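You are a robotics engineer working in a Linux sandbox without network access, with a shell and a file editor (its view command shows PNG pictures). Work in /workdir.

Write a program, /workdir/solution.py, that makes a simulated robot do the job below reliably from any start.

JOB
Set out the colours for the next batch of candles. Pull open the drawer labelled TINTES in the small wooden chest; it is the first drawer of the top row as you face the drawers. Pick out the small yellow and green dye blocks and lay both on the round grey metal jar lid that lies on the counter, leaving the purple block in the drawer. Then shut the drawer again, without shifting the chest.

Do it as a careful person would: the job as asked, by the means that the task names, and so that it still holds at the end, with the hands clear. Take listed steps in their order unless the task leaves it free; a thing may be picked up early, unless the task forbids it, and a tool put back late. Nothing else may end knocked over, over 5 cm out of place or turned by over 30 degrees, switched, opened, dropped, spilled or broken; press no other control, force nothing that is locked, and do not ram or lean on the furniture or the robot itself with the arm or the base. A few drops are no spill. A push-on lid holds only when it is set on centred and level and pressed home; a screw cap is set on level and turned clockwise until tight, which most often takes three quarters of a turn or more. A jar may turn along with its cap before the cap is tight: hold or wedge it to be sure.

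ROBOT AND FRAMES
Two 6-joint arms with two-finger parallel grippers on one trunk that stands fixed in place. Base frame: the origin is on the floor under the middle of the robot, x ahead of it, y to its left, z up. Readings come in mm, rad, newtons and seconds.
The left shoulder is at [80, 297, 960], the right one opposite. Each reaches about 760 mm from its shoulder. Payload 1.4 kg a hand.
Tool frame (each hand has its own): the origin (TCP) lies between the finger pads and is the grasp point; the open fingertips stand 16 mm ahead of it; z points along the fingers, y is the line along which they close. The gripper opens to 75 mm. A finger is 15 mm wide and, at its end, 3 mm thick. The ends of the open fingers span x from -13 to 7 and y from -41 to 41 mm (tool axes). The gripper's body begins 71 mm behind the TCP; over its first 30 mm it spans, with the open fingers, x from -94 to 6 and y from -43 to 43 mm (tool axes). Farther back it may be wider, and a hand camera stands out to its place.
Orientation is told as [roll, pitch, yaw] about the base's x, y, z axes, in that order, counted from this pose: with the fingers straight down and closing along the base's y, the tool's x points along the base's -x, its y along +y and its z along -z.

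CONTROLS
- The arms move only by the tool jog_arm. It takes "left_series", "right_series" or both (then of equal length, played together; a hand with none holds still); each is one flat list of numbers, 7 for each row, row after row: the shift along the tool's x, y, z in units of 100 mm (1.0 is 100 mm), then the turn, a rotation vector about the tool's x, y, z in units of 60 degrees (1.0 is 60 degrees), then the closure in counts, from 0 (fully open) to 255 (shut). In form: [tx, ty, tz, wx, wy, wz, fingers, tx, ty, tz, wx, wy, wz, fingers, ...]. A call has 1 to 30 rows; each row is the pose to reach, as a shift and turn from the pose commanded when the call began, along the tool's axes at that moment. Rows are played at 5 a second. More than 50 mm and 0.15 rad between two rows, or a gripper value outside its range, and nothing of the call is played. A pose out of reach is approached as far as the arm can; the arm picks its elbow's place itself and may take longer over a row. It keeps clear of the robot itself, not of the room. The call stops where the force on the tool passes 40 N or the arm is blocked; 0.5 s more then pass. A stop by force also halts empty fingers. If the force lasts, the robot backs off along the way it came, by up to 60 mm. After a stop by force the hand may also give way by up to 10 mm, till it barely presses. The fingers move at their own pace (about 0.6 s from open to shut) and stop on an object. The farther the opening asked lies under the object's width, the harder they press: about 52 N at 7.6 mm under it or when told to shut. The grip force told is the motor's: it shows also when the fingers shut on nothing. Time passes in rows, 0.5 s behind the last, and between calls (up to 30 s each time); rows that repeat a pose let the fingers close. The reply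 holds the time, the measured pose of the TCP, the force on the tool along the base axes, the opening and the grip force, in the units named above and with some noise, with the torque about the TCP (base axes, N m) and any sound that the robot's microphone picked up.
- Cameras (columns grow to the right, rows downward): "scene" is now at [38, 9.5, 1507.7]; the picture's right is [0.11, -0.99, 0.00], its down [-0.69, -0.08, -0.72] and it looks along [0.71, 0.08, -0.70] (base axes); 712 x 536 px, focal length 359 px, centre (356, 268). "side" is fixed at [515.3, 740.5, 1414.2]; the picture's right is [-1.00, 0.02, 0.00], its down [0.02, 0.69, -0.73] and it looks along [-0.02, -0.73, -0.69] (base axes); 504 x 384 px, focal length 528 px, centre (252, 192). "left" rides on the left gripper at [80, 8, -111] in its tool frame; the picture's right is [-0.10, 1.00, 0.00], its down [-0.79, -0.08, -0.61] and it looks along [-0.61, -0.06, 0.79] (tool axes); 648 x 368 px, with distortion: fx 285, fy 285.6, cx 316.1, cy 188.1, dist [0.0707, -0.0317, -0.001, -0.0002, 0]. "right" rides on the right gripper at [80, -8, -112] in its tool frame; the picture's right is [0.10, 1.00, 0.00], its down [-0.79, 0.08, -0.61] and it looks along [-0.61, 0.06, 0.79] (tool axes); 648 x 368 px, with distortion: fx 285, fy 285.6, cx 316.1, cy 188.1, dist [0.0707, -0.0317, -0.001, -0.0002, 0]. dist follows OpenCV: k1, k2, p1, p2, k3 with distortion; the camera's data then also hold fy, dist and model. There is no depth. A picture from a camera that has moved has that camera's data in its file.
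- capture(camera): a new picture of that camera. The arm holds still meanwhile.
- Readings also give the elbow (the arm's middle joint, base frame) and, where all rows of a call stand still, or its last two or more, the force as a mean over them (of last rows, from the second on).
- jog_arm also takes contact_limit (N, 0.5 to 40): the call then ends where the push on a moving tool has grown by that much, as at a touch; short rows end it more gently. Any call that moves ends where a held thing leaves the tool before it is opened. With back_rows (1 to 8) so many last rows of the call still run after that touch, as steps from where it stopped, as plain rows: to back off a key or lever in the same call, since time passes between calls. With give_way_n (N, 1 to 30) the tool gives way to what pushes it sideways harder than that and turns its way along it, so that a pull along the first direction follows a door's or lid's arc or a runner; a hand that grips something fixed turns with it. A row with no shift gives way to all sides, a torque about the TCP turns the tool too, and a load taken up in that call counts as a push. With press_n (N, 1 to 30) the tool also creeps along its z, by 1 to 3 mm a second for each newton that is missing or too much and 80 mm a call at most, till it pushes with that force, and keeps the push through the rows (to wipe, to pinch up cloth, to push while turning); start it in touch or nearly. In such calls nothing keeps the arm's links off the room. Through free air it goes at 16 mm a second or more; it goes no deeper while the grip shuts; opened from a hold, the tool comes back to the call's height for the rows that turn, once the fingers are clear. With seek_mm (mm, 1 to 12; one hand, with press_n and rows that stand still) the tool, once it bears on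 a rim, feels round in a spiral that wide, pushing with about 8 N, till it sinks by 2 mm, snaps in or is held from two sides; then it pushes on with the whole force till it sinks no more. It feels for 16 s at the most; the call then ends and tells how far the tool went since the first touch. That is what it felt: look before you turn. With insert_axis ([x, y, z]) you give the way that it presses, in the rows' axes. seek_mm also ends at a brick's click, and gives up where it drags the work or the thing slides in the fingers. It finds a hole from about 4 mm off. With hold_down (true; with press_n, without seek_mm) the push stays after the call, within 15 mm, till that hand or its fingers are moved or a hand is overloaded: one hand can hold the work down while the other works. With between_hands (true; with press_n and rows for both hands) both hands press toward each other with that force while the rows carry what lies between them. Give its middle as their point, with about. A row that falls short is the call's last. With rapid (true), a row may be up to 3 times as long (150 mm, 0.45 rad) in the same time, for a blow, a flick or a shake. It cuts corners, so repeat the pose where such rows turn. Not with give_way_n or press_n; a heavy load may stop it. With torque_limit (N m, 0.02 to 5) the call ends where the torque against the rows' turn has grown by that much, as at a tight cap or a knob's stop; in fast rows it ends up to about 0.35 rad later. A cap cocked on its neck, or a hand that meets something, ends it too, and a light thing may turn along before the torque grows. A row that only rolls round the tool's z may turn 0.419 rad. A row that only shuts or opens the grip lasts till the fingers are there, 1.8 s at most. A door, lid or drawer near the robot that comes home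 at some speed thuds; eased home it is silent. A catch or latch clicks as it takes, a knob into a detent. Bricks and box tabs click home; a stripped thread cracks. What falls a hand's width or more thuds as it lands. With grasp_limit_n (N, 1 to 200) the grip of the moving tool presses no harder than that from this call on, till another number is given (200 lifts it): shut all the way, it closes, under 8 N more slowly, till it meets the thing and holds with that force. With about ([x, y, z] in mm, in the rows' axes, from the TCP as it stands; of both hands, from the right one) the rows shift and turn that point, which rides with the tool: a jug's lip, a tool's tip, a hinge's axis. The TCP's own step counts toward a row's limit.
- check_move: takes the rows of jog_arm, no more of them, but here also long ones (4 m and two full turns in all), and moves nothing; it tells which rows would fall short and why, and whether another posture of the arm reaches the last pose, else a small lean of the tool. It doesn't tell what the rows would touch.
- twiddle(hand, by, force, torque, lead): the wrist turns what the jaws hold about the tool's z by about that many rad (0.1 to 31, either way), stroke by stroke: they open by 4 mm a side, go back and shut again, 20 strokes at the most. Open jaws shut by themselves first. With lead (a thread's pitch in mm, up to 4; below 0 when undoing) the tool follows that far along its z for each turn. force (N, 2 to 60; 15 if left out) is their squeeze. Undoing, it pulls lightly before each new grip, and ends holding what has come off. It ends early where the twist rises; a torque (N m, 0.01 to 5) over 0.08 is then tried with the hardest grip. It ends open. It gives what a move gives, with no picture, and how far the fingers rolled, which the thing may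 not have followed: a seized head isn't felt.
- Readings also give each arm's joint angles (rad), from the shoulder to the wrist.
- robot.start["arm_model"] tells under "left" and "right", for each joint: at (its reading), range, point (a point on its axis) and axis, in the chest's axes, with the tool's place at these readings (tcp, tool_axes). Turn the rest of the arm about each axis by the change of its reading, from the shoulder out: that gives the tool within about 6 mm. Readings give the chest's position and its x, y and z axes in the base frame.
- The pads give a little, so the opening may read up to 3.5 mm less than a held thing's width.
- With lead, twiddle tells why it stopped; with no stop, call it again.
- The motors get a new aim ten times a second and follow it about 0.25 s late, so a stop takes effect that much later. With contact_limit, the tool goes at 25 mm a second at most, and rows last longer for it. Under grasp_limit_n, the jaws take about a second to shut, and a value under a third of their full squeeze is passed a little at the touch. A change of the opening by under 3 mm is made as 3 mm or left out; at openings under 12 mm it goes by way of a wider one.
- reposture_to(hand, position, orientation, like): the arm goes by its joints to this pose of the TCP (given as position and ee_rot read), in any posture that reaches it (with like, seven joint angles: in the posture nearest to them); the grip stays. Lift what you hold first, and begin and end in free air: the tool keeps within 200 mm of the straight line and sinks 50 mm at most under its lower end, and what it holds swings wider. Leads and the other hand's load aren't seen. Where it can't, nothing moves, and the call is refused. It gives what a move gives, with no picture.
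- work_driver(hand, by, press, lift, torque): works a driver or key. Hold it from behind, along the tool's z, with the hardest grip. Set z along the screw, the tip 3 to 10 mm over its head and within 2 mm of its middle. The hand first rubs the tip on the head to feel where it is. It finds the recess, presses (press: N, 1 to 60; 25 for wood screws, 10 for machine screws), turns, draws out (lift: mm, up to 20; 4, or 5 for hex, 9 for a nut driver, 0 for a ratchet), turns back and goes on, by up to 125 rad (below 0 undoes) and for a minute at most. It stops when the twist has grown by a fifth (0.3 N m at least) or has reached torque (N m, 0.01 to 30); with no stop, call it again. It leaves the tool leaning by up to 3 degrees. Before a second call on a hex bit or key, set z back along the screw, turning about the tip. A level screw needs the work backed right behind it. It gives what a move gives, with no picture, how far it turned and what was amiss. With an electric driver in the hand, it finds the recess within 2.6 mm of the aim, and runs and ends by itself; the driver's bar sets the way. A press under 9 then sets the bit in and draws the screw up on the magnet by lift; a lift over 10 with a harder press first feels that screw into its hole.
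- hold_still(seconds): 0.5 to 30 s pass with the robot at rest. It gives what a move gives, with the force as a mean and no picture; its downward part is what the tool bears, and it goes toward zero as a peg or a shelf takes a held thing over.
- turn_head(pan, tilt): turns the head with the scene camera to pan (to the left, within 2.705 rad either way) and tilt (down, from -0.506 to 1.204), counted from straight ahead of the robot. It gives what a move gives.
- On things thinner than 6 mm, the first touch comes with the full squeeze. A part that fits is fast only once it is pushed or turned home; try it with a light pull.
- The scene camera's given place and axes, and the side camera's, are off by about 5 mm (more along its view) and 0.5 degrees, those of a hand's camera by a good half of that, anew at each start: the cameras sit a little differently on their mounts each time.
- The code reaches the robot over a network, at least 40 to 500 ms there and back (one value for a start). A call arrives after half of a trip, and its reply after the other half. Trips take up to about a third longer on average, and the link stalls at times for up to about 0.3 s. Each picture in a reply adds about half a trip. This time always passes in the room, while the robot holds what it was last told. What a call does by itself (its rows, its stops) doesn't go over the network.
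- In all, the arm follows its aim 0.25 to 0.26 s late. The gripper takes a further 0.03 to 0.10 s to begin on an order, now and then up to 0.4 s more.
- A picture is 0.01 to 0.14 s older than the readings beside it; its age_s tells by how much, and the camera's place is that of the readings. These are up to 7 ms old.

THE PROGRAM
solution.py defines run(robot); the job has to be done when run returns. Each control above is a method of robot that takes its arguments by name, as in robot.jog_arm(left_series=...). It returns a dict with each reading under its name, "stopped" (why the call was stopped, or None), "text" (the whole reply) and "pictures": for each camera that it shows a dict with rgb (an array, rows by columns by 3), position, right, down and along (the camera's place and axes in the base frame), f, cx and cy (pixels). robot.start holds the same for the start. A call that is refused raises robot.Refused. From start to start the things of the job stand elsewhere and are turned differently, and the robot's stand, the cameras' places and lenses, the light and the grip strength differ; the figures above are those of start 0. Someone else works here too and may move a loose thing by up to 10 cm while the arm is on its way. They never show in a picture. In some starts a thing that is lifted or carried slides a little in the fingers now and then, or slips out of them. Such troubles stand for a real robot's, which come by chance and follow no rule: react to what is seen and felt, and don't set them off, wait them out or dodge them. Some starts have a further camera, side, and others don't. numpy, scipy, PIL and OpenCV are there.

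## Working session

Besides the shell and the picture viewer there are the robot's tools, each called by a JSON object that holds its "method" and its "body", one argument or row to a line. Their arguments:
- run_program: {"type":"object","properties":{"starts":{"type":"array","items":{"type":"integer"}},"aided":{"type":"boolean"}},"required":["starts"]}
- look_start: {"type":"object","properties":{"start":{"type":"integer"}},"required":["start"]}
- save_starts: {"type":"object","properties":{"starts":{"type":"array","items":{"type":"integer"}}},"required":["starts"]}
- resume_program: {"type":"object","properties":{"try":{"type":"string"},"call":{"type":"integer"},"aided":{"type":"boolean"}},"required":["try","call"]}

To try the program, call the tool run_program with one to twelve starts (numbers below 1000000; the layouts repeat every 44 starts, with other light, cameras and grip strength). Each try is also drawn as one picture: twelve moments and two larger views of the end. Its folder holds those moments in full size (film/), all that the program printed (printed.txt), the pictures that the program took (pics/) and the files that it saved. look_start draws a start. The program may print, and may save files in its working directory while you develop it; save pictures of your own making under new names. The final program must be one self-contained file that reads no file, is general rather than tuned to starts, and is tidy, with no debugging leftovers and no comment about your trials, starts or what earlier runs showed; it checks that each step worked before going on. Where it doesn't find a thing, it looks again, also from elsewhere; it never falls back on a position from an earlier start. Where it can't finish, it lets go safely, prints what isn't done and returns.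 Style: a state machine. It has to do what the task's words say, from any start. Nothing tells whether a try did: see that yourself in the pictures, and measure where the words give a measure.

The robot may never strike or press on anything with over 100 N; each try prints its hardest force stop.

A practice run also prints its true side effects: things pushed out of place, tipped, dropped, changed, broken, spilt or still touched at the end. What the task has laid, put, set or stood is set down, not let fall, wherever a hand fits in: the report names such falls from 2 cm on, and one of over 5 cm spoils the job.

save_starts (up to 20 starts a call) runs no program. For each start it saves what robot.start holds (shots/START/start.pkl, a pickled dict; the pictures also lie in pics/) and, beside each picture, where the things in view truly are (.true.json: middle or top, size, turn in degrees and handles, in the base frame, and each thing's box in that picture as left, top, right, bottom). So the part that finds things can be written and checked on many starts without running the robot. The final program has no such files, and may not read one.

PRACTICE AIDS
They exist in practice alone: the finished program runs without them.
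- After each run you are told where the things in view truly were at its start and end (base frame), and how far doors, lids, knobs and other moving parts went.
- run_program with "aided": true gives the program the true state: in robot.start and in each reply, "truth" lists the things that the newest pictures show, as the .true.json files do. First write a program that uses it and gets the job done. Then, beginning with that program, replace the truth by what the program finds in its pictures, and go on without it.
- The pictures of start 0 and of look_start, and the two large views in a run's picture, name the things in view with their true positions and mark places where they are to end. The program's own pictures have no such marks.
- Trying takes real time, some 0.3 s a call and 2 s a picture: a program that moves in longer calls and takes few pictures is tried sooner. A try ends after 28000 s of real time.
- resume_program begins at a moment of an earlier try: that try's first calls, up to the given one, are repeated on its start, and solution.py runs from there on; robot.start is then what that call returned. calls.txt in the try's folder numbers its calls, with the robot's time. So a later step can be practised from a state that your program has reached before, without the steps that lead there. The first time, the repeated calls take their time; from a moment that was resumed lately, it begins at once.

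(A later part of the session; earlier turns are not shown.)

```bash
cd /workdir; ls runs; ls runs/009_start28; wc -l src/*.py; cat runs/009_start28/events.txt | head -250
```

```text
004_start2
005_start2
006_start17
007_start17
007_start23
007_start28
007_start5
007_start7
007_start84
008_start23
009_start28
calls.txt
events.txt
film
film.png
pics
printed.txt
solution.py
views.pkl
  128 src/a_base.py
  171 src/b_chest.py
   62 src/c_hand.py
  158 src/d_things.py
   43 src/e_chain.py
  177 src/f_room.py
  199 src/g_arm.py
  226 src/h_plan.py
  350 src/i_job.py
   66 src/z_debug.py
 1580 total
== find_things green call 0 t 0.0
      call 1 t 3.3 l 13 rows F [ 1.6 -0.2 -0.7] gap 75.0  
      call 2 t 8.1 r 20 rows F [3.4 0.3 1.6] gap 75.0  
   scene True 536 0.99 [531.  -63.9 828. ] op 0.4
     search_lid [496. 146. 732.] 0.57
     fit_lid [495.9 144.9 732. ] 0.97
   look 5 l [-251.6  545.3  279.7] (0 -0 1) n 139 0.89 corr [ 4.2 -3.2  0. ] 1.7 deg op -0.1 
   look 6 r [-258.7 -273.3  278.2] (1 -0 1) n 184 0.83 corr [ 1.  -2.9 -0.6] 1.6 deg op -0.1 
== open_drawer green call 6 t 9.5
  plan_knob left c0.2 [524.  -63.8 833.7] (-0 -45 0) g40 n11
      call 7 t 17.4 l 16 rows F [-6.6  3.3 -0.7] gap 75.0  
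      call 8 t 21.1 l 15 rows F [ 0.1 -0.7  1.4] gap 75.0  
      call 9 t 22.7 l 3 rows F [0.2 0.7 1. ] gap 40.0  
    grip (40.0,) -> 40.0
   look 10 l [-47.  109.6 151.1] (-0 -45 1) n 274 0.99 corr [ 2.7  3.1 -2.7] 0.8 deg op -0.1 
      call 11 t 25.2 l 5 rows F [ 3.9 -2.6 -1.4] gap 40.0  
      call 12 t 26.5 l 2 rows F [ 7.1 -4.6 -1. ] gap 40.0  
      call 13 t 27.7 l 2 rows F [-1.8  0.8 -1.4] gap 40.0  
      call 14 t 28.9 l 2 rows F [-5.9  5.3 -0.9] gap 40.0  
      call 15 t 30.1 l 2 rows F [ 1.2 -0.8  0.2] gap 40.0  
    follow miss [ 2.9 -3.9  1.4] calls 5
   look 16 l [-47.6 103.2 158.2] (-0 -45 -0) n 291 0.98 corr [-0.5 -0.3 -0.2] 0.0 deg op -0.1 
      call 17 t 33.2 l 8 rows F [-3.6  3.   1. ] gap 40.0  
      call 18 t 34.4 l 2 rows F [-0.2 -1.   0.7] gap 40.0  
      call 19 t 35.6 l 2 rows F [ 5.5 -5.7  0.2] gap 40.0  
      call 20 t 36.8 l 2 rows F [ 3.5 -3.   0.6] gap 40.0  
      call 21 t 38.0 l 2 rows F [ 6.2 -6.2 -1.2] gap 40.0  
    follow miss [-0.3  1.5 -2.2] calls 5
   look 22 l [-34.1 107.  123.9] (-0 -45 -0) n 233 0.93 corr [-1.3 -1.8 -0.6] 0.3 deg op -0.1 
      call 23 t 40.2 l 4 rows F [-5.1  3.   0.1] gap 40.0  
      call 24 t 41.4 l 2 rows F [ 3.6 -4.6 -0.5] gap 40.0  
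      call 25 t 42.6 l 2 rows F [ 3.3 -4.1 -0.8] gap 40.0  
      call 26 t 43.8 l 2 rows F [ 4.7 -4.7 -0.5] gap 40.0  
      call 27 t 45.0 l 2 rows F [-2.2  3.1  1.5] gap 40.0  
    follow miss [-0.7 -0.5  1.2] calls 5
   look 28 l [-32.5 107.5 128.5] (-0 -45 0) n 223 0.95 corr [0.7 0.7 0.7] 0.1 deg op -0.0 
      call 29 t 47.1 l 3 rows F [-0.8  0.4  1.5] gap 40.0  
      call 30 t 48.3 l 2 rows F [ 1.1 -1.2 -0.8] gap 40.0  
      call 31 t 49.6 l 2 rows F [ 2.3 -1.9 -2. ] gap 40.0  
      call 32 t 50.8 l 2 rows F [ 5.6 -5.6  0. ] gap 40.0  
      call 33 t 52.0 l 2 rows F [-2.5  2.1  1.1] gap 40.0  
    follow miss [-0.3 -0.3  2.6] calls 5
   look 34 l [-32.4 107.8 129.3] (-0 -45 0) n 223 0.94 corr [0.5 0.8 0.1] 0.1 deg op -0.0 
      call 35 t 54.3 l 4 rows F [-2.7  2.9  0.4] gap 40.0  
      call 36 t 55.5 l 2 rows F [ 4.3 -4.6 -0.9] gap 40.0  
      call 37 t 56.7 l 2 rows F [-0.7  2.4 -1.8] gap 40.0  
      call 38 t 57.9 l 2 rows F [ 1.  -1.2  3.7] gap 40.0  
      call 39 t 59.1 l 2 rows F [-0.1  0.9 -0.6] gap 40.0  
    follow miss [-4.3  3.  -3.5] calls 5
   look 40 l [-36.8 110.8 122.6] (-0 -44 1) n 242 0.95 corr [ 0.1  0.6 -0.5] 0.1 deg op -0.0 
      call 41 t 62.2 l 9 rows F [-3.2  3.   1.3] gap 40.0  
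      call 42 t 63.4 l 2 rows F [ 3.7 -5.4 -0.9] gap 40.0  
      call 43 t 64.6 l 2 rows F [ 0.7 -0.3 -3. ] gap 40.0  
      call 44 t 65.8 l 2 rows F [ 0.5 -0.7 -2.9] gap 40.0  
    follow miss [-0.  -0.2 -0.3] calls 4
   look 45 l [-26.5 105.2 113.1] (-1 -45 -0) n 228 0.97 corr [-1.5 -1.9 -0.3] 0.2 deg op 0.1 
      call 46 t 68.0 l 4 rows F [ 2.4 -2.7 -0.5] gap 40.0  
      call 47 t 69.2 l 2 rows F [-1.1  0.6  1.2] gap 40.0  
      call 48 t 70.3 l 2 rows F [-3.4  2.9  0.4] gap 40.0  
      call 49 t 71.5 l 2 rows F [-0.9  0.1 -0.4] gap 40.0  
      call 50 t 72.7 l 2 rows F [ 0.3  0.9 -1.1] gap 40.0  
    follow miss [-0.4 -0.4  1.6] calls 5
   look 51 l [-24.3 108.3 115.6] (-0 -45 0) n 215 0.97 corr [1.2 1.4 0.3] 0.4 deg op 0.2 
      call 52 t 77.2 l 6 rows F [ 2.2 -1.1 -0.4] gap 17.3  
    grip (0, 15) -> 17.3
      call 53 t 80.0 l 10 rows F [ 3.9 -2.4 -0.7] gap 17.3  
    follow miss [ 5.2 -1.2  4.3] calls 1
   look 54 l [-66.4 107.2 117.8] (0 -46 -1) n 301 0.98 corr [ 0.5  1.  -0.2] 0.1 deg op 42.7 
      call 55 t 83.3 l 10 rows F [ 2.9 -3.4  0.2] gap 17.3  
    follow miss [ 5.1 -0.7  3.9] calls 1
   look 56 l [-107.2  107.2  117.7] (0 -46 -1) n 313 0.91 corr [0.3 0.5 0.2] 0.0 deg op 83.2 
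      call 57 t 88.1 l 17 rows F [ 3.5 -3.8  0.3] gap 17.3  
      call 58 t 89.3 l 2 rows F [0.9 1.3 4.3] gap 17.3  
      call 59 t 90.5 l 2 rows F [-2.3  5.2  1.1] gap 17.3  
      call 60 t 91.8 l 2 rows F [ 0.1 -0.7  2.8] gap 17.3  
      call 61 t 93.0 l 2 rows F [0.2 0.6 3.6] gap 17.3  
    follow miss [ 2.6 -0.2  2.6] calls 5
   look 62 l [-118.4  106.9  117.1] (-0 -46 0) n 322 0.96 corr [ 0.  -0.2  0.9] 0.2 deg op 93.8 
      call 63 t 95.9 l 8 rows F [ 2.6 -3.3  0.3] gap 17.3  
      call 64 t 97.1 l 2 rows F [-1.7  2.7  2.2] gap 17.3  
      call 65 t 98.3 l 2 rows F [ 1.4 -2.3  4.8] gap 17.3  
      call 66 t 99.5 l 2 rows F [ 2.9 -2.4  4.2] gap 17.3  
      call 67 t 100.7 l 2 rows F [-0.2  1.2  4.5] gap 17.3  
    follow miss [4.1 0.7 3.4] calls 5
   look 68 l [-117.8  107.2  117.4] (0 -46 -0) n 326 0.97 corr [-0.3 -0.8  0.4] 0.1 deg op 93.5 
      call 69 t 103.8 l 9 rows F [ 2.8 -2.9  0. ] gap 17.3  
      call 70 t 105.0 l 2 rows F [ 1.1 -2.   0.8] gap 17.3  
      call 71 t 106.2 l 2 rows F [0.  0.2 0.7] gap 17.3  
      call 72 t 107.4 l 2 rows F [-0.9 -0.7  5.5] gap 17.3  
      call 73 t 108.6 l 2 rows F [ 1.7 -1.6  4.9] gap 17.3  
    follow miss [ 2.9 -1.4  3.9] calls 5
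   look 74 l [-117.8  107.3  117.3] (0 -46 -0) n 314 0.93 corr [ 0.7  1.3 -0.3] 0.2 deg op 93.5 
      call 75 t 111.7 l 9 rows F [ 3.7 -3.3  0.6] gap 17.3  
      call 76 t 112.9 l 2 rows F [-1.8  4.7  1.1] gap 17.3  
      call 77 t 114.1 l 2 rows F [ 1.  -0.6  3.8] gap 17.3  
      call 78 t 115.3 l 2 rows F [ 1.1 -1.7  3.9] gap 17.3  
      call 79 t 116.5 l 2 rows F [-3.4  6.6  1.6] gap 17.3  
    follow miss [ 3.8 -0.3  3.6] calls 5
   look 80 l [-117.4  107.4  117. ] (0 -46 0) n 321 0.95 corr [ 0.   0.3 -0.2] 0.1 deg op 93.0 
      call 81 t 119.6 l 9 rows F [ 3.9 -3.  -1.3] gap 17.3  
      call 82 t 120.8 l 2 rows F [-0.8  2.7  1.5] gap 17.3  
      call 83 t 122.2 l 2 rows F [-0.6 -0.1  0.9] gap 17.3  
      call 84 t 123.4 l 2 rows F [0.5 0.4 2.7] gap 17.3  
      call 85 t 124.6 l 2 rows F [1.4 1.3 2.4] gap 17.3  
    follow miss [ 3.4 -0.1  3.1] calls 5
   look 86 l [-117.7  107.2  116.9] (0 -46 -0) n 320 0.95 corr [ 0.4 -0.1  0.1] 0.1 deg op 93.7 
      call 87 t 126.7 l 3 rows F [ 0.4 -0.5  3.1] gap 40.3  
    grip (40.0,) -> 40.3
      call 88 t 129.8 l 11 rows F [ 0.   0.  -2.4] gap 40.3  
    follow miss [ 0.3  0.4 -0.4] calls 1
   look 89 l [-137.4  107.8  165.2] (-1 -44 0) n 366 0.96 corr [-1.4 -0.5 -1.4] 0.3 deg op 94.0 
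== find_block green call 89 t 129.8
      call 90 t 135.1 l 16 rows F [ 0.6  0.  -0.6] gap 40.3  
      call 91 t 139.1 l 16 rows F [-1.3 -0.4 -1.8] gap 40.3  
   look 92 l [-127.6  171.1  230.9] (80 30 1) n 162 0.97 corr [-2.4 -2.2  0.5] 0.4 deg op 93.5 
     spot green [506.5 -62.7 810. ] 0.97
     fit_block green [507.  -63.2 814. ] yaw 21 h 8 fill 0.72
     spot yellow [494.7 -40.1 810. ] 0.89
     fit_block yellow [495.7 -40.1 814. ] yaw 3 h 8 fill 0.71
     spot purple [518.4 -86.8 810. ] 1.00
     fit_block purple [519.4 -87.3 814. ] yaw 39 h 8 fill 0.78
== pick_block green call 92 t 139.1
  plan_pick left c3.4 [506.  -61.  827.6] (-79 -30 0) g30 n16
      call 93 t 147.1 l 24 rows F [ 0.6 -1.4  0.5] gap 40.3  
      call 94 t 152.7 l 24 rows F [ 6.4 -2.3  1.5] gap 40.3  
      call 95 t 154.3 l 3 rows F [-0.3  0.  -0.4] gap 30.2  
    grip (np.float64(30.0599270988288),) -> 30.2
   look 96 l [-42.3 114.2 182.7] (-79 -43 -0) n 117 0.78 corr [1.8 3.7 0.9] 0.3 deg op 93.4 
     fit_block none
      call 97 t 157.2 l 8 rows F [-1.6  1.4  0.5] gap 30.2  
      call 98 t 158.4 l 2 rows F [ 5.2 -3.9  0.3] gap 30.2  
      call 99 t 159.6 l 2 rows F [ 7.8 -4.1 -1.1] gap 30.2  
      call 100 t 160.8 l 2 rows F [-3.7  2.8 -2.5] gap 30.2  
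      call 101 t 162.0 l 2 rows F [ 4.1 -1.2  0.4] gap 30.2  
    follow miss [ 0.4 -0.3  0.6] calls 5
   look 102 l [-42.5 107.1 148.1] (-79 -37 0) n 95 0.87 corr [ 0.  -2.6 -0.1] 0.2 deg op 94.2 
     fit_block none
      call 103 t 164.1 l 4 rows F [ 6.4 -3.4 -0.8] gap 30.2  
      call 104 t 165.3 l 2 rows F [-3.9  2.5 -1.3] gap 30.2  
      call 105 t 166.5 l 2 rows F [ 4.2 -1.9  0.1] gap 30.2  
      call 106 t 167.7 l 2 rows F [-4.2  3.  -0.8] gap 30.2  
      call 107 t 168.9 l 2 rows F [-6.7  3.   0. ] gap 30.2  
    follow miss [0.9 0.3 1.4] calls 5
   look 108 l [-44.1 108.5 149.2] (-79 -37 -0) n 89 0.86 corr [-1.3 -1.8  0.2] 0.2 deg op 94.2 
     fit_block none
      call 109 t 170.9 l 3 rows F [ 4.2 -3.3  0.1] gap 30.2  
    follow miss [-0.4 -0.1 -0.3] calls 1
   look 110 l [-44.5 109.5 147. ] (-79 -37 -0) n 89 0.86 corr [-0.4 -0.4 -0.3] 0.1 deg op 94.4 
     fit_block none
      call 111 t 173.5 l 6 rows F [-6.7  3.8  0.7] gap 30.2  
      call 112 t 174.7 l 2 rows F [-11.7   8.3  -0.7] gap 30.2  
      call 113 t 175.8 l 2 rows F [ 3.5 -2.3 -0.9] gap 30.2  
      call 114 t 177.0 l 2 rows F [12.6 -6.8  0.2] gap 30.2  
      call 115 t 178.2 l 2 rows F [-1.4  0.8  0.1] gap 30.2  
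    follow miss [-0.1  1.3  0.1] calls 5
   look 116 l [-43.  112.7 122.5] (-78 -33 -0) n 77 0.93 corr [ 1.1  1.4 -0.3] 0.2 deg op 94.3 
     fit_block none
      call 117 t 180.6 l 4 rows F [ 2.3 -1.5  0.2] gap 30.2  
      call 118 t 181.7 l 2 rows F [ 6.  -2.9  0.4] gap 30.2  
      call 119 t 182.9 l 2 rows F [ 1.9 -1.2 -1.8] gap 30.2  
      call 120 t 184.1 l 2 rows F [11.  -7.7 -0.3] gap 30.2  
      call 121 t 185.3 l 2 rows F [-1.3  0.6  0.1] gap 30.2  
    follow miss [-0.6  2.8 -1.1] calls 5
   look 122 l [-44.6 112.8 121.6] (-79 -32 -0) n 75 0.94 corr [-0.1 -0.   0.1] 0.0 deg op 94.2 
     fit_block none
      call 123 t 187.4 l 4 rows F [-6.   4.  -0.6] gap 30.2  
      call 124 t 188.6 l 2 rows F [-6.5  3.9  0.4] gap 30.2  
      call 125 t 189.8 l 2 rows F [10.  -5.9  0. ] gap 30.2  
      call 126 t 191.0 l 2 rows F [ 1.1 -0.7 -2.4] gap 30.2  
      call 127 t 192.3 l 2 rows F [-11.3   7.2  -1. ] gap 30.2  
    follow miss [-2.1  0.9 -5.9] calls 5
   look 128 l [-44.5 112.2 116.8] (-79 -32 -0) n 68 0.94 corr [1.3 1.3 0.1] 0.2 deg op 94.2 
     fit_block none
      call 129 t 194.7 l 5 rows F [-5.6  4.1 -0.9] gap 30.2  
      call 130 t 195.8 l 2 rows F [-9.4  5.3 -0.9] gap 30.2  
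      call 131 t 197.0 l 2 rows F [ 5.6 -2.9 -0.5] gap 30.2  
      call 132 t 198.2 l 2 rows F [-1.9  1.8 -1.1] gap 30.2  
      call 133 t 199.4 l 2 rows F [ 6.6 -4.3  0.3] gap 30.2  
    follow miss [1.  0.9 0.5] calls 5
   look 134 l [-43.6 110.  122.6] (-79 -33 0) n 73 0.92 corr [-0.9 -0.9 -0.5] 0.1 deg op 94.2 
     fit_block none
      call 135 t 202.5 l 9 rows F [-0.4  1.   1.9] gap 30.2  
      call 136 t 203.7 l 2 rows F [-5.3  4.7  0. ] gap 30.2  
    follow miss [ 0.4  0.2 -0.2] calls 2
   look 137 l [-42.5 111.3 107.3] (-79 -30 0) n 43 0.93 corr [ 0.8  1.  -0.2] 0.2 deg op 93.9 
     fit_block none
      call 138 t 205.7 l 3 rows F [ 6.6 -3.6  0.5] gap 30.2  
      call 139 t 206.8 l 2 rows F [ 4.3 -2.3  0.2] gap 30.2  
    follow miss [ 0.6 -0.   0.3] calls 2
   look 140 l [-42.4 110.2 107.8] (-79 -30 0) n 44 0.96 corr [ 0.4  0.3 -0.1] 0.1 deg op 94.0 
     fit_block none
      call 141 t 210.6 l 6 rows F [ 4.4 -2.4 -0.4] gap 13.2  
    grip (0, 15) -> 13.2
      call 142 t 213.5 l 10 rows F [ 1.  -0.6 -2.3] gap 13.2  
    follow miss [ 1.   2.  -2.3] calls 1
== lay_block green call 142 t 213.5
  plan_laying left c0.6 [511.3 145.8 751.9] (-110 -25 0) g23 n11
      call 143 t 218.4 l 19 rows F [ 1.2 -0.8  1. ] gap 13.2  
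   look 144 l [-39.2 313.1  81.1] (-110 -25 0) n 52 0.96 corr [ 0.4 -3.7  2.1] 0.6 deg op 94.0 
     search_lid [495.9 144.9 732. ] 0.70
     fit_lid [494.6 144.1 729.8] 0.85
      call 145 t 221.3 l 8 rows F [-1.3 -0.4  0.9] gap 13.2  
      call 146 t 222.5 l 2 rows F [-3.9  0.6 -0.9] gap 13.2  
      call 147 t 223.7 l 2 rows F [ 7.8 -0.9 -1.7] gap 13.2  
      call 148 t 224.9 l 2 rows F [ 4.9 -0.9 -2. ] gap 13.2  
      call 149 t 226.1 l 2 rows F [-5.1  0.6  0.5] gap 13.2  
    follow miss [-0.   0.3  0.8] calls 5
   look 150 l [-40.6 316.4  45.5] (-110 -25 -0) n 33 0.97 corr [ 0.1  0.2 -0.1] 0.1 deg op 94.0 
     search_lid [494.6 144.1 732. ] 0.68
     fit_lid [494.4 143.2 730.7] 0.65
      call 151 t 228.0 l 3 rows F [ 8.1 -1.6 -2.1] gap 13.2  
      call 152 t 229.2 l 2 rows F [-3.7  1.4  0.6] gap 13.2  
      call 153 t 230.4 l 2 rows F [ 4.9 -1.1 -1.7] gap 13.2  
      call 154 t 231.6 l 2 rows F [-6.8  2.2  1.8] gap 13.2  
      call 155 t 232.8 l 2 rows F [ 4.2 -1.4 -1.8] gap 13.2  
    follow miss [-0.5  1.1 -1.3] calls 5
   look 156 l [-41.6 316.5  44.1] (-110 -25 -0) n 33 1.00 corr [-0.3  0.2 -0.2] 0.1 deg op 94.0 
     search_lid [494.4 145.2 732. ] 0.67
     fit_lid [493.9 144.  730.6] 0.55
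      call 157 t 234.7 l 3 rows F [-1.5 -0.1 -1.5] gap 13.2  
      call 158 t 235.9 l 2 rows F [ 1.  -0.3  0.5] gap 13.2  
      call 159 t 237.1 l 2 rows F [-2.6  0.6 -1. ] gap 13.2  
      call 160 t 238.3 l 2 rows F [ 9.8 -2.  -2.7] gap 13.2  
      call 161 t 239.4 l 2 rows F [-7.8  0.8  0.9] gap 13.2  
    follow miss [-1.3 -0.7  2.2] calls 5
   look 162 l [-42.1 315.1  48.1] (-110 -25 -0) n 34 1.00 corr [ 0.5 -0.1  0.3] 0.1 deg op 94.0 
     search_lid [499.9 152.  732. ] 0.66
     fit_lid [500.4 152.7 732.5] 0.33
     search_lid [499.9 152.  732. ] 0.66
     fit_lid [500.4 152.7 732.5] 0.33
   scene True 505 0.99 [531.  -63.9 828. ] op 93.2
     search_lid [488. 142. 732.] 0.41
     fit_lid [489.  142.7 732.1] 0.73
      call 165 t 245.1 l 10 rows F [ 1.9 -0.3 -1.5] gap 13.2  
    follow miss [-0.7  0.1 -1. ] calls 1
== lay_block green call 165 t 245.1
  plan_laying left c0.6 [481.2 154.8 752. ] (70 -25 0) g23 n11
      call 166 t 250.0 l 18 rows F [ 7.3 -1.8 -0.9] gap 13.2  
      call 167 t 254.1 l 17 rows F [-0.1  0.5 -1.2] gap 13.2  
      call 168 t 258.3 l 17 rows F [ 0.4  0.1 -1.2] gap 13.2  
   look 169 l [-70.5 326.5  80.2] (70 -25 0) n 0 0.00 corr [0. 0. 0.] 0.0 deg op 94.0 UNSURE
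     search_lid [497.  142.7 732. ] 0.74
     fit_lid [496.5 142.2 732.3] 0.82
      call 170 t 260.9 l 6 rows F [-4.1  3.1  0.1] gap 13.2  
    follow miss [-1.2  0.2  1. ] calls 1
   look 171 l [-63.1 325.4  83.1] (70 -25 0) n 0 0.00 corr [0. 0. 0.] 0.0 deg op 94.0 UNSURE
     search_lid [496.5 144.2 732. ] 0.72
     fit_lid [496.6 144.  732.1] 0.85
      call 172 t 263.9 l 8 rows F [-0.1  0.4  1.6] gap 13.2  
      call 173 t 265.1 l 2 rows F [-4.   2.7  0.4] gap 13.2  
```

```bash
cd /workdir; cat src/i_job.py
```

```text
WANTED = ("green", "yellow")
OPEN, SHUT = 97.0, 1.0  # the drawer's travel ends at 100 mm
HEAD_POSES = [(0.0, 0.95), (0.3, 0.85), (-0.3, 0.85)]
KNOB_FORCE, BLOCK_FORCE = 15, 15
MOST_SETBACKS, MOST_STEPS = 14, 90


class State(Enum):
    FIND_THINGS = auto()
    OPEN_DRAWER = auto()
    FIND_BLOCK = auto()
    PICK_BLOCK = auto()
    LAY_BLOCK = auto()
    SHUT_DRAWER = auto()
    CHECK_JOB = auto()
    RECOVER = auto()
    GIVE_UP = auto()
    END = auto()


class Job:
    """The state machine: each state is the method of its name, which checks its work and returns the next state."""

    def __init__(self, robot):
        self.link, self.room = Link(robot), Room()
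        self.arms = [Arm(self.link, self.room, side) for side in ARM_BASE]
        self.arm, self.colour = self.arms[0], WANTED[0]
        self.laid, self.lost_at, self.doubted = set(), {}, False

    def run(self):
        state, setbacks, steps = State.FIND_THINGS, 0, 0
        while state is not State.END:
            steps += 1
            if setbacks > MOST_SETBACKS or steps > MOST_STEPS:
                state = State.GIVE_UP
            try:
                state = getattr(self, state.name.lower())()
            except Setback as setback:
                print(f"{state.name}: {setback}")
                state, setbacks = State.RECOVER, setbacks + 1

    def next_state(self):
        if self.arm.held is not None:
            return State.LAY_BLOCK
        missing = [colour for colour in WANTED if colour not in self.laid]
        if not missing:
            return State.SHUT_DRAWER if self.room.opening > SHUT else State.CHECK_JOB
        self.colour = missing[0]
        block = self.room.blocks.get(self.colour)
        outside = block is not None and not self.room.in_drawer(block.pose.p)
        return State.FIND_BLOCK if outside or self.room.opening > OPEN - 6 else State.OPEN_DRAWER

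    # States

    def find_things(self):
        self.park()
        self.look_from_head()
        for arm in self.arms:
            if arm.view is None:
                try:
                    arm.look()
                except Setback:
                    continue
        return self.next_state()

    def open_drawer(self):
        self.slide_drawer(OPEN)
        return self.next_state()

    def find_block(self):
        room, colour = self.room, self.colour
        for view, near, within in self.views_of(colour):
            foot, score = room.spot_block(view, colour, near, within)
            found = score > 0.35 and room.see_block(view, colour, foot)
            if score > 0.35 and not found:
                view = self.survey(level_grid(foot + UP * BLOCK_HEIGHT, 12, 6))
                found = room.see_block(view, colour, room.spot_block(view, colour, foot, 30)[0])
            if found:
                break
        else:
            room.blocks.pop(colour, None)
            raise Setback(f"the {colour} block is nowhere to be seen")
        block = room.blocks[colour]
        if room.on_lid(block.pose.p):
            self.laid.add(colour)
            return self.next_state()
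        for other in ("green", "yellow", "purple"):
            if other != colour:
                foot, score = room.spot_block(view, other, block.pose.p, 70)
                if score > 0.5 and not room.see_block(view, other, foot) and other not in room.blocks:
                    room.blocks[other] = Solid(Pose(foot + UP * BLOCK_HEIGHT / 2, np.eye(3)), FLAT)
        return State.PICK_BLOCK

    def pick_block(self):
        room, colour = self.room, self.colour
        plan, planned = plan_pick(self.arms, room, colour), room.blocks[colour].pose
        if plan is None:
            raise Setback(f"no hand can reach the {colour} block")

        def track(view):
            block = room.blocks[colour]
            if not room.see_block(view, colour, block.foot()) and room.shown_in(view)(block.corners()[1::2]).all():
                if room.spot_block(view, colour, block.pose.p, 12)[1] < 0.25:
                    return None
            return room.blocks[colour].pose.p - planned.p

        arm = plan.arm
        if not self.approach(plan, track):
            return State.FIND_BLOCK
        arm.grip(0, BLOCK_FORCE)
        if not 5 < arm.gap() < 21:
            arm.grip(plan.gap)
            self.back_out()
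            print(f"the fingers missed the {colour} block")
            return State.FIND_BLOCK
        arm.held = held_as(room.blocks.pop(colour), arm.pose())
        self.back_out()
        self.check_hold()
        return State.LAY_BLOCK

    def lay_block(self):
        room, arm = self.room, self.arm
        plan, planned = plan_laying(arm, room, lid_spots(room)), room.lid
        by_other = min(lid_placings(other, room)[1].min(initial=np.inf) for other in self.arms)

        def track(view):
            self.check_hold()
            if room.see_lid(view, room.lid, 20) or room.shown_in(view)(room.lid + LID_RADIUS * circle(12)).mean() < 0.7:
                return room.lid - planned
            if not room.see_lid(view, room.lid, 130):
                self.look_from_head()
            return None

        if plan is None or plan.cost > by_other + HAND_OVER + 2.5:
            return self.next_state() if self.lay_on_counter() else State.LAY_BLOCK
        if self.approach(plan, track):
            self.let_go(plan.gap, room.lid[2])
        return self.next_state()

    def shut_drawer(self):
        self.slide_drawer(0.0)
        return self.next_state()

    def check_job(self):
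        room = self.room
        self.park()
        view = self.look_from_head()
        unseen = {colour for colour in WANTED if room.spot_block(view, colour, room.lid, LID_RADIUS - 5)[1] < 0.3}
        if unseen and not self.doubted:
            self.laid, self.doubted = self.laid - unseen, True
            return self.next_state()
        if room.opening > SHUT + 2:
            return State.SHUT_DRAWER
        print("Done: the yellow and the green block lie on the lid, and the drawer is shut.")
        return State.END

    def recover(self):
        arm, room = self.arm, self.room
        if arm.held is not None and arm.gap() < 5:
            arm.held, self.lost_at[self.colour] = None, arm.pose().p
        if arm.held is None and arm.fingers == 255:
            arm.grip(max(arm.gap(), BLOCK_WIDTH) + LET_GO)
        if room.chest is not None:
            self.back_out()
            room.opening_spread = 15.0
        return State.FIND_THINGS

    def give_up(self):
        steps = [self.recover, lambda: self.arm.held is not None and self.lay_on_counter(),
                 lambda: self.arm.held is None and self.room.opening > SHUT + 2 and self.slide_drawer(0.0),
                 self.recover, self.park]
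        for step in steps:
            try:
                step()
            except Setback as setback:
                print(f"GIVE_UP: {setback}")
        left = [f"the {colour} block is not on the lid" for colour in WANTED if colour not in self.laid]
        left += ["the drawer is not shut"] * int(self.room.opening > SHUT + 2)
        print("Not done:", "; ".join(left) or "the last check")
        return State.END

    # Looking

    def look_from_head(self):
        """Finds the chest and the lid with the scene camera, turning the head until both are seen."""
        missing = "chest"
        for pan, tilt in HEAD_POSES:
            self.link.call("turn_head", pan=pan, tilt=tilt)
            view = self.link.picture("scene")
            if self.room.see_chest(view):
                missing = "lid"
                if self.room.see_lid(view):
                    return view
        raise Setback(f"the scene camera does not find the {missing}")

    def survey(self, points):
        arm, tool = plan_view([self.arm] if self.arm.held else self.arms, self.room, points.reshape(-1, 3))
        self.travel(arm, tool)
        return arm.look()

    def views_of(self, colour):
        """Views in which the block may show, the likeliest first, each with where to search it."""
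        room = self.room
        if colour in room.blocks:
            block = room.blocks[colour]
            if self.arm.view is not None and room.on_lid(block.pose.p):
                view = self.arm.look()
                room.see_lid(view, room.lid, 20)
                yield view, block.pose.p, 25
            yield self.survey(level_grid(block.foot() + UP * BLOCK_HEIGHT, 20, 8)), block.pose.p, 70
        if colour not in self.lost_at or room.in_drawer(np.r_[self.lost_at[colour][:2], room.drawer().p[2] + 1]):
            yield from self.views_of_drawer()
        self.park()
        view, near, tried = self.look_from_head(), self.lost_at.get(colour, room.lid), []
        for within in (150, 420, 420):
            foot, score = room.spot_block(view, colour, near, within, tried)
            if score > 0.2:
                tried.append(foot)
                yield self.survey(level_grid(foot + UP * BLOCK_HEIGHT, 20, 8)), foot, 70
        yield from self.views_of_drawer()
        for place in (near, room.lid, room.chest.outward([-50, DRAWER_Y, 0]), room.chest.outward([75, 215, 0])):
            yield self.survey(level_grid(np.r_[place[:2], COUNTER_Z + BLOCK_HEIGHT], 60, 20)), place, 160

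    def views_of_drawer(self):
        room = self.room
        unseen = room.drawer().outward(level_grid([52, 0, BLOCK_HEIGHT], [36, 32], 8).reshape(-1, 3))
        for _ in range(3):
            if len(unseen) > 3 and room.opening > 50:
                view = self.survey(unseen)
                yield view, room.drawer().outward([52, 0, 0]), 70
                unseen = unseen[~room.shown_in(view)(unseen)]

    # Moving

    def travel(self, arm, goal):
        """Takes one arm through free air, after the other has made room."""
        other = self.arms[arm is self.arms[0]]
        if goal is not PARK[arm.side]:
            self.park([other])
        self.arm = arm if other.held is None else other
        in_the_way = Solid(other.pose().shifted([20, 0, 110]), [230, 130, 260])
        arm.glide(route(arm, goal, self.room.solids() + [in_the_way]), SWIFT)

    def park(self, arms=None):
        for arm in arms or sorted(self.arms, key=lambda arm: arm is not self.arm):
            if np.linalg.norm(arm.pose().p - PARK[arm.side].p) > 30:
                self.travel(arm, PARK[arm.side])

    def approach(self, plan, track):
        """Goes in along the plan's way by stages, looking and correcting at each. `track` tells from a view how far
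        the goal has moved, or None. Tells whether the hand got there; if not, it is back in free air."""
        arm, way, shift = plan.arm, plan.way, np.zeros(3)
        self.travel(arm, way[-1])
        if arm.held is None:
            arm.grip(plan.gap)
        here = len(way.p) - 1
        for stop, tolerance in [(here, 5.0)] + [(8, 2.0)] * (here > 12) + [(3, 1.0), (0, 1.5)]:
            if stop < here:
                arm.follow(way[stop:here][::-1].shifted(shift), STEADY if stop else GENTLE, tolerance / 2)
            here = stop
            for corrections in range(3 if stop else 1, -1, -1):
                shift = track(arm.look())
                if shift is None or np.linalg.norm(shift) > 14 or not arm.reaches(way.shifted(shift), -0.05).all():
                    self.back_out()
                    return False
                miss = np.linalg.norm(way.p[stop] + shift - arm.pose().p)
                if miss < tolerance or not corrections:
                    break
                arm.follow(way[stop].shifted(shift), GENTLE, tolerance / 2)
        if miss > 4 and arm.held is None:
            self.back_out()
            return False
        return True

    def back_out(self):
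        """Brings the hand out into free air, unless it is there already."""
        arm, room = self.arm, self.room
        solids = room.solids() + list(room.blocks.values())
        if hand_clearance(arm.pose(), arm.gap(), solids, arm.held) < CLEAR - 4:
            way = way_out(arm, arm.pose(), arm.gap(), solids, arm.held)
            if way is None:
                arm.glide(arm.joints() + np.radians([0, -8, 0, 0, 0, 0]), STEADY)
            else:
                arm.follow(way[1:], STEADY)

    def slide_drawer(self, opening):
        """Takes the knob, slides the drawer to this opening by stages that are checked in pictures, and lets go."""
        room, inward = self.room, self.room.chest.R[:, 0]
        plan, planned = plan_knob(self.arms, room, opening), room.opening
        if plan is None:
            raise Setback("no hand can reach the knob")
        arm = plan.arm
        if not self.approach(plan, lambda view: inward * (planned - room.opening)):
            return
        arm.grip(0, KNOB_FORCE)
        if not 11 < arm.gap() < 21:
            raise Setback("the fingers missed the knob")
        on_rail = plan.way[0].shifted(inward * (planned - room.opening))
        goal, tolerance = (opening, 1.5) if opening else (-0.4, SHUT)
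        for _ in range(7):
            left = goal - room.opening
            if abs(left) < tolerance:
                break
            step = left if abs(left) < 14 else np.sign(left) * min(abs(left) - 8, 48)
            before = arm.pose().p
            on_rail = on_rail.shifted(inward * ((before - on_rail.p) @ inward))
            arm.follow(on_rail.shifted(-np.linspace(0, step, 6)[1:, None] * inward),
                       STEADY if abs(step) > 14 else GENTLE / 2, None if abs(step) > 14 else 0.7)
            room.slide_drawer(room.opening + (before - arm.pose().p) @ inward, 2.0)
            arm.look()
            if arm.gap() < 11 or not arm.sure:
                raise Setback("the drawer did not follow the hand")
        arm.grip(KNOB_GAP)
        self.back_out()
        arm.look()

    def check_hold(self):
        if self.arm.gap() < 5:
            raise Setback(f"the {self.colour} block has slipped out of the fingers")

    def lay_on_counter(self):
        """Lays the held block where either arm can take it; tells whether it got there."""
        def track(_):
            self.check_hold()
            return np.zeros(3)

        for spot in hand_over_spots(self.arms, self.room):
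            plan = plan_laying(self.arm, self.room, spot[None])
            if plan is not None:
                if not self.approach(plan, track):
                    return False
                self.let_go(plan.gap, COUNTER_Z)
                return True
        raise Setback(f"there is no place for the {self.colour} block")

    def let_go(self, gap, level):
        arm = self.arm
        pose = arm.pose() @ arm.held.pose
        arm.grip(gap)
        arm.held, self.laid = None, set()
        self.lost_at[self.colour] = pose.p
        self.room.blocks[self.colour] = Solid(Pose(np.r_[pose.p[:2], level + BLOCK_HEIGHT / 2],
                                                   turn(UP * np.arctan2(pose.R[1, 0], pose.R[0, 0]))), FLAT)
        self.back_out()


def run(robot):
    Job(robot).run()
```

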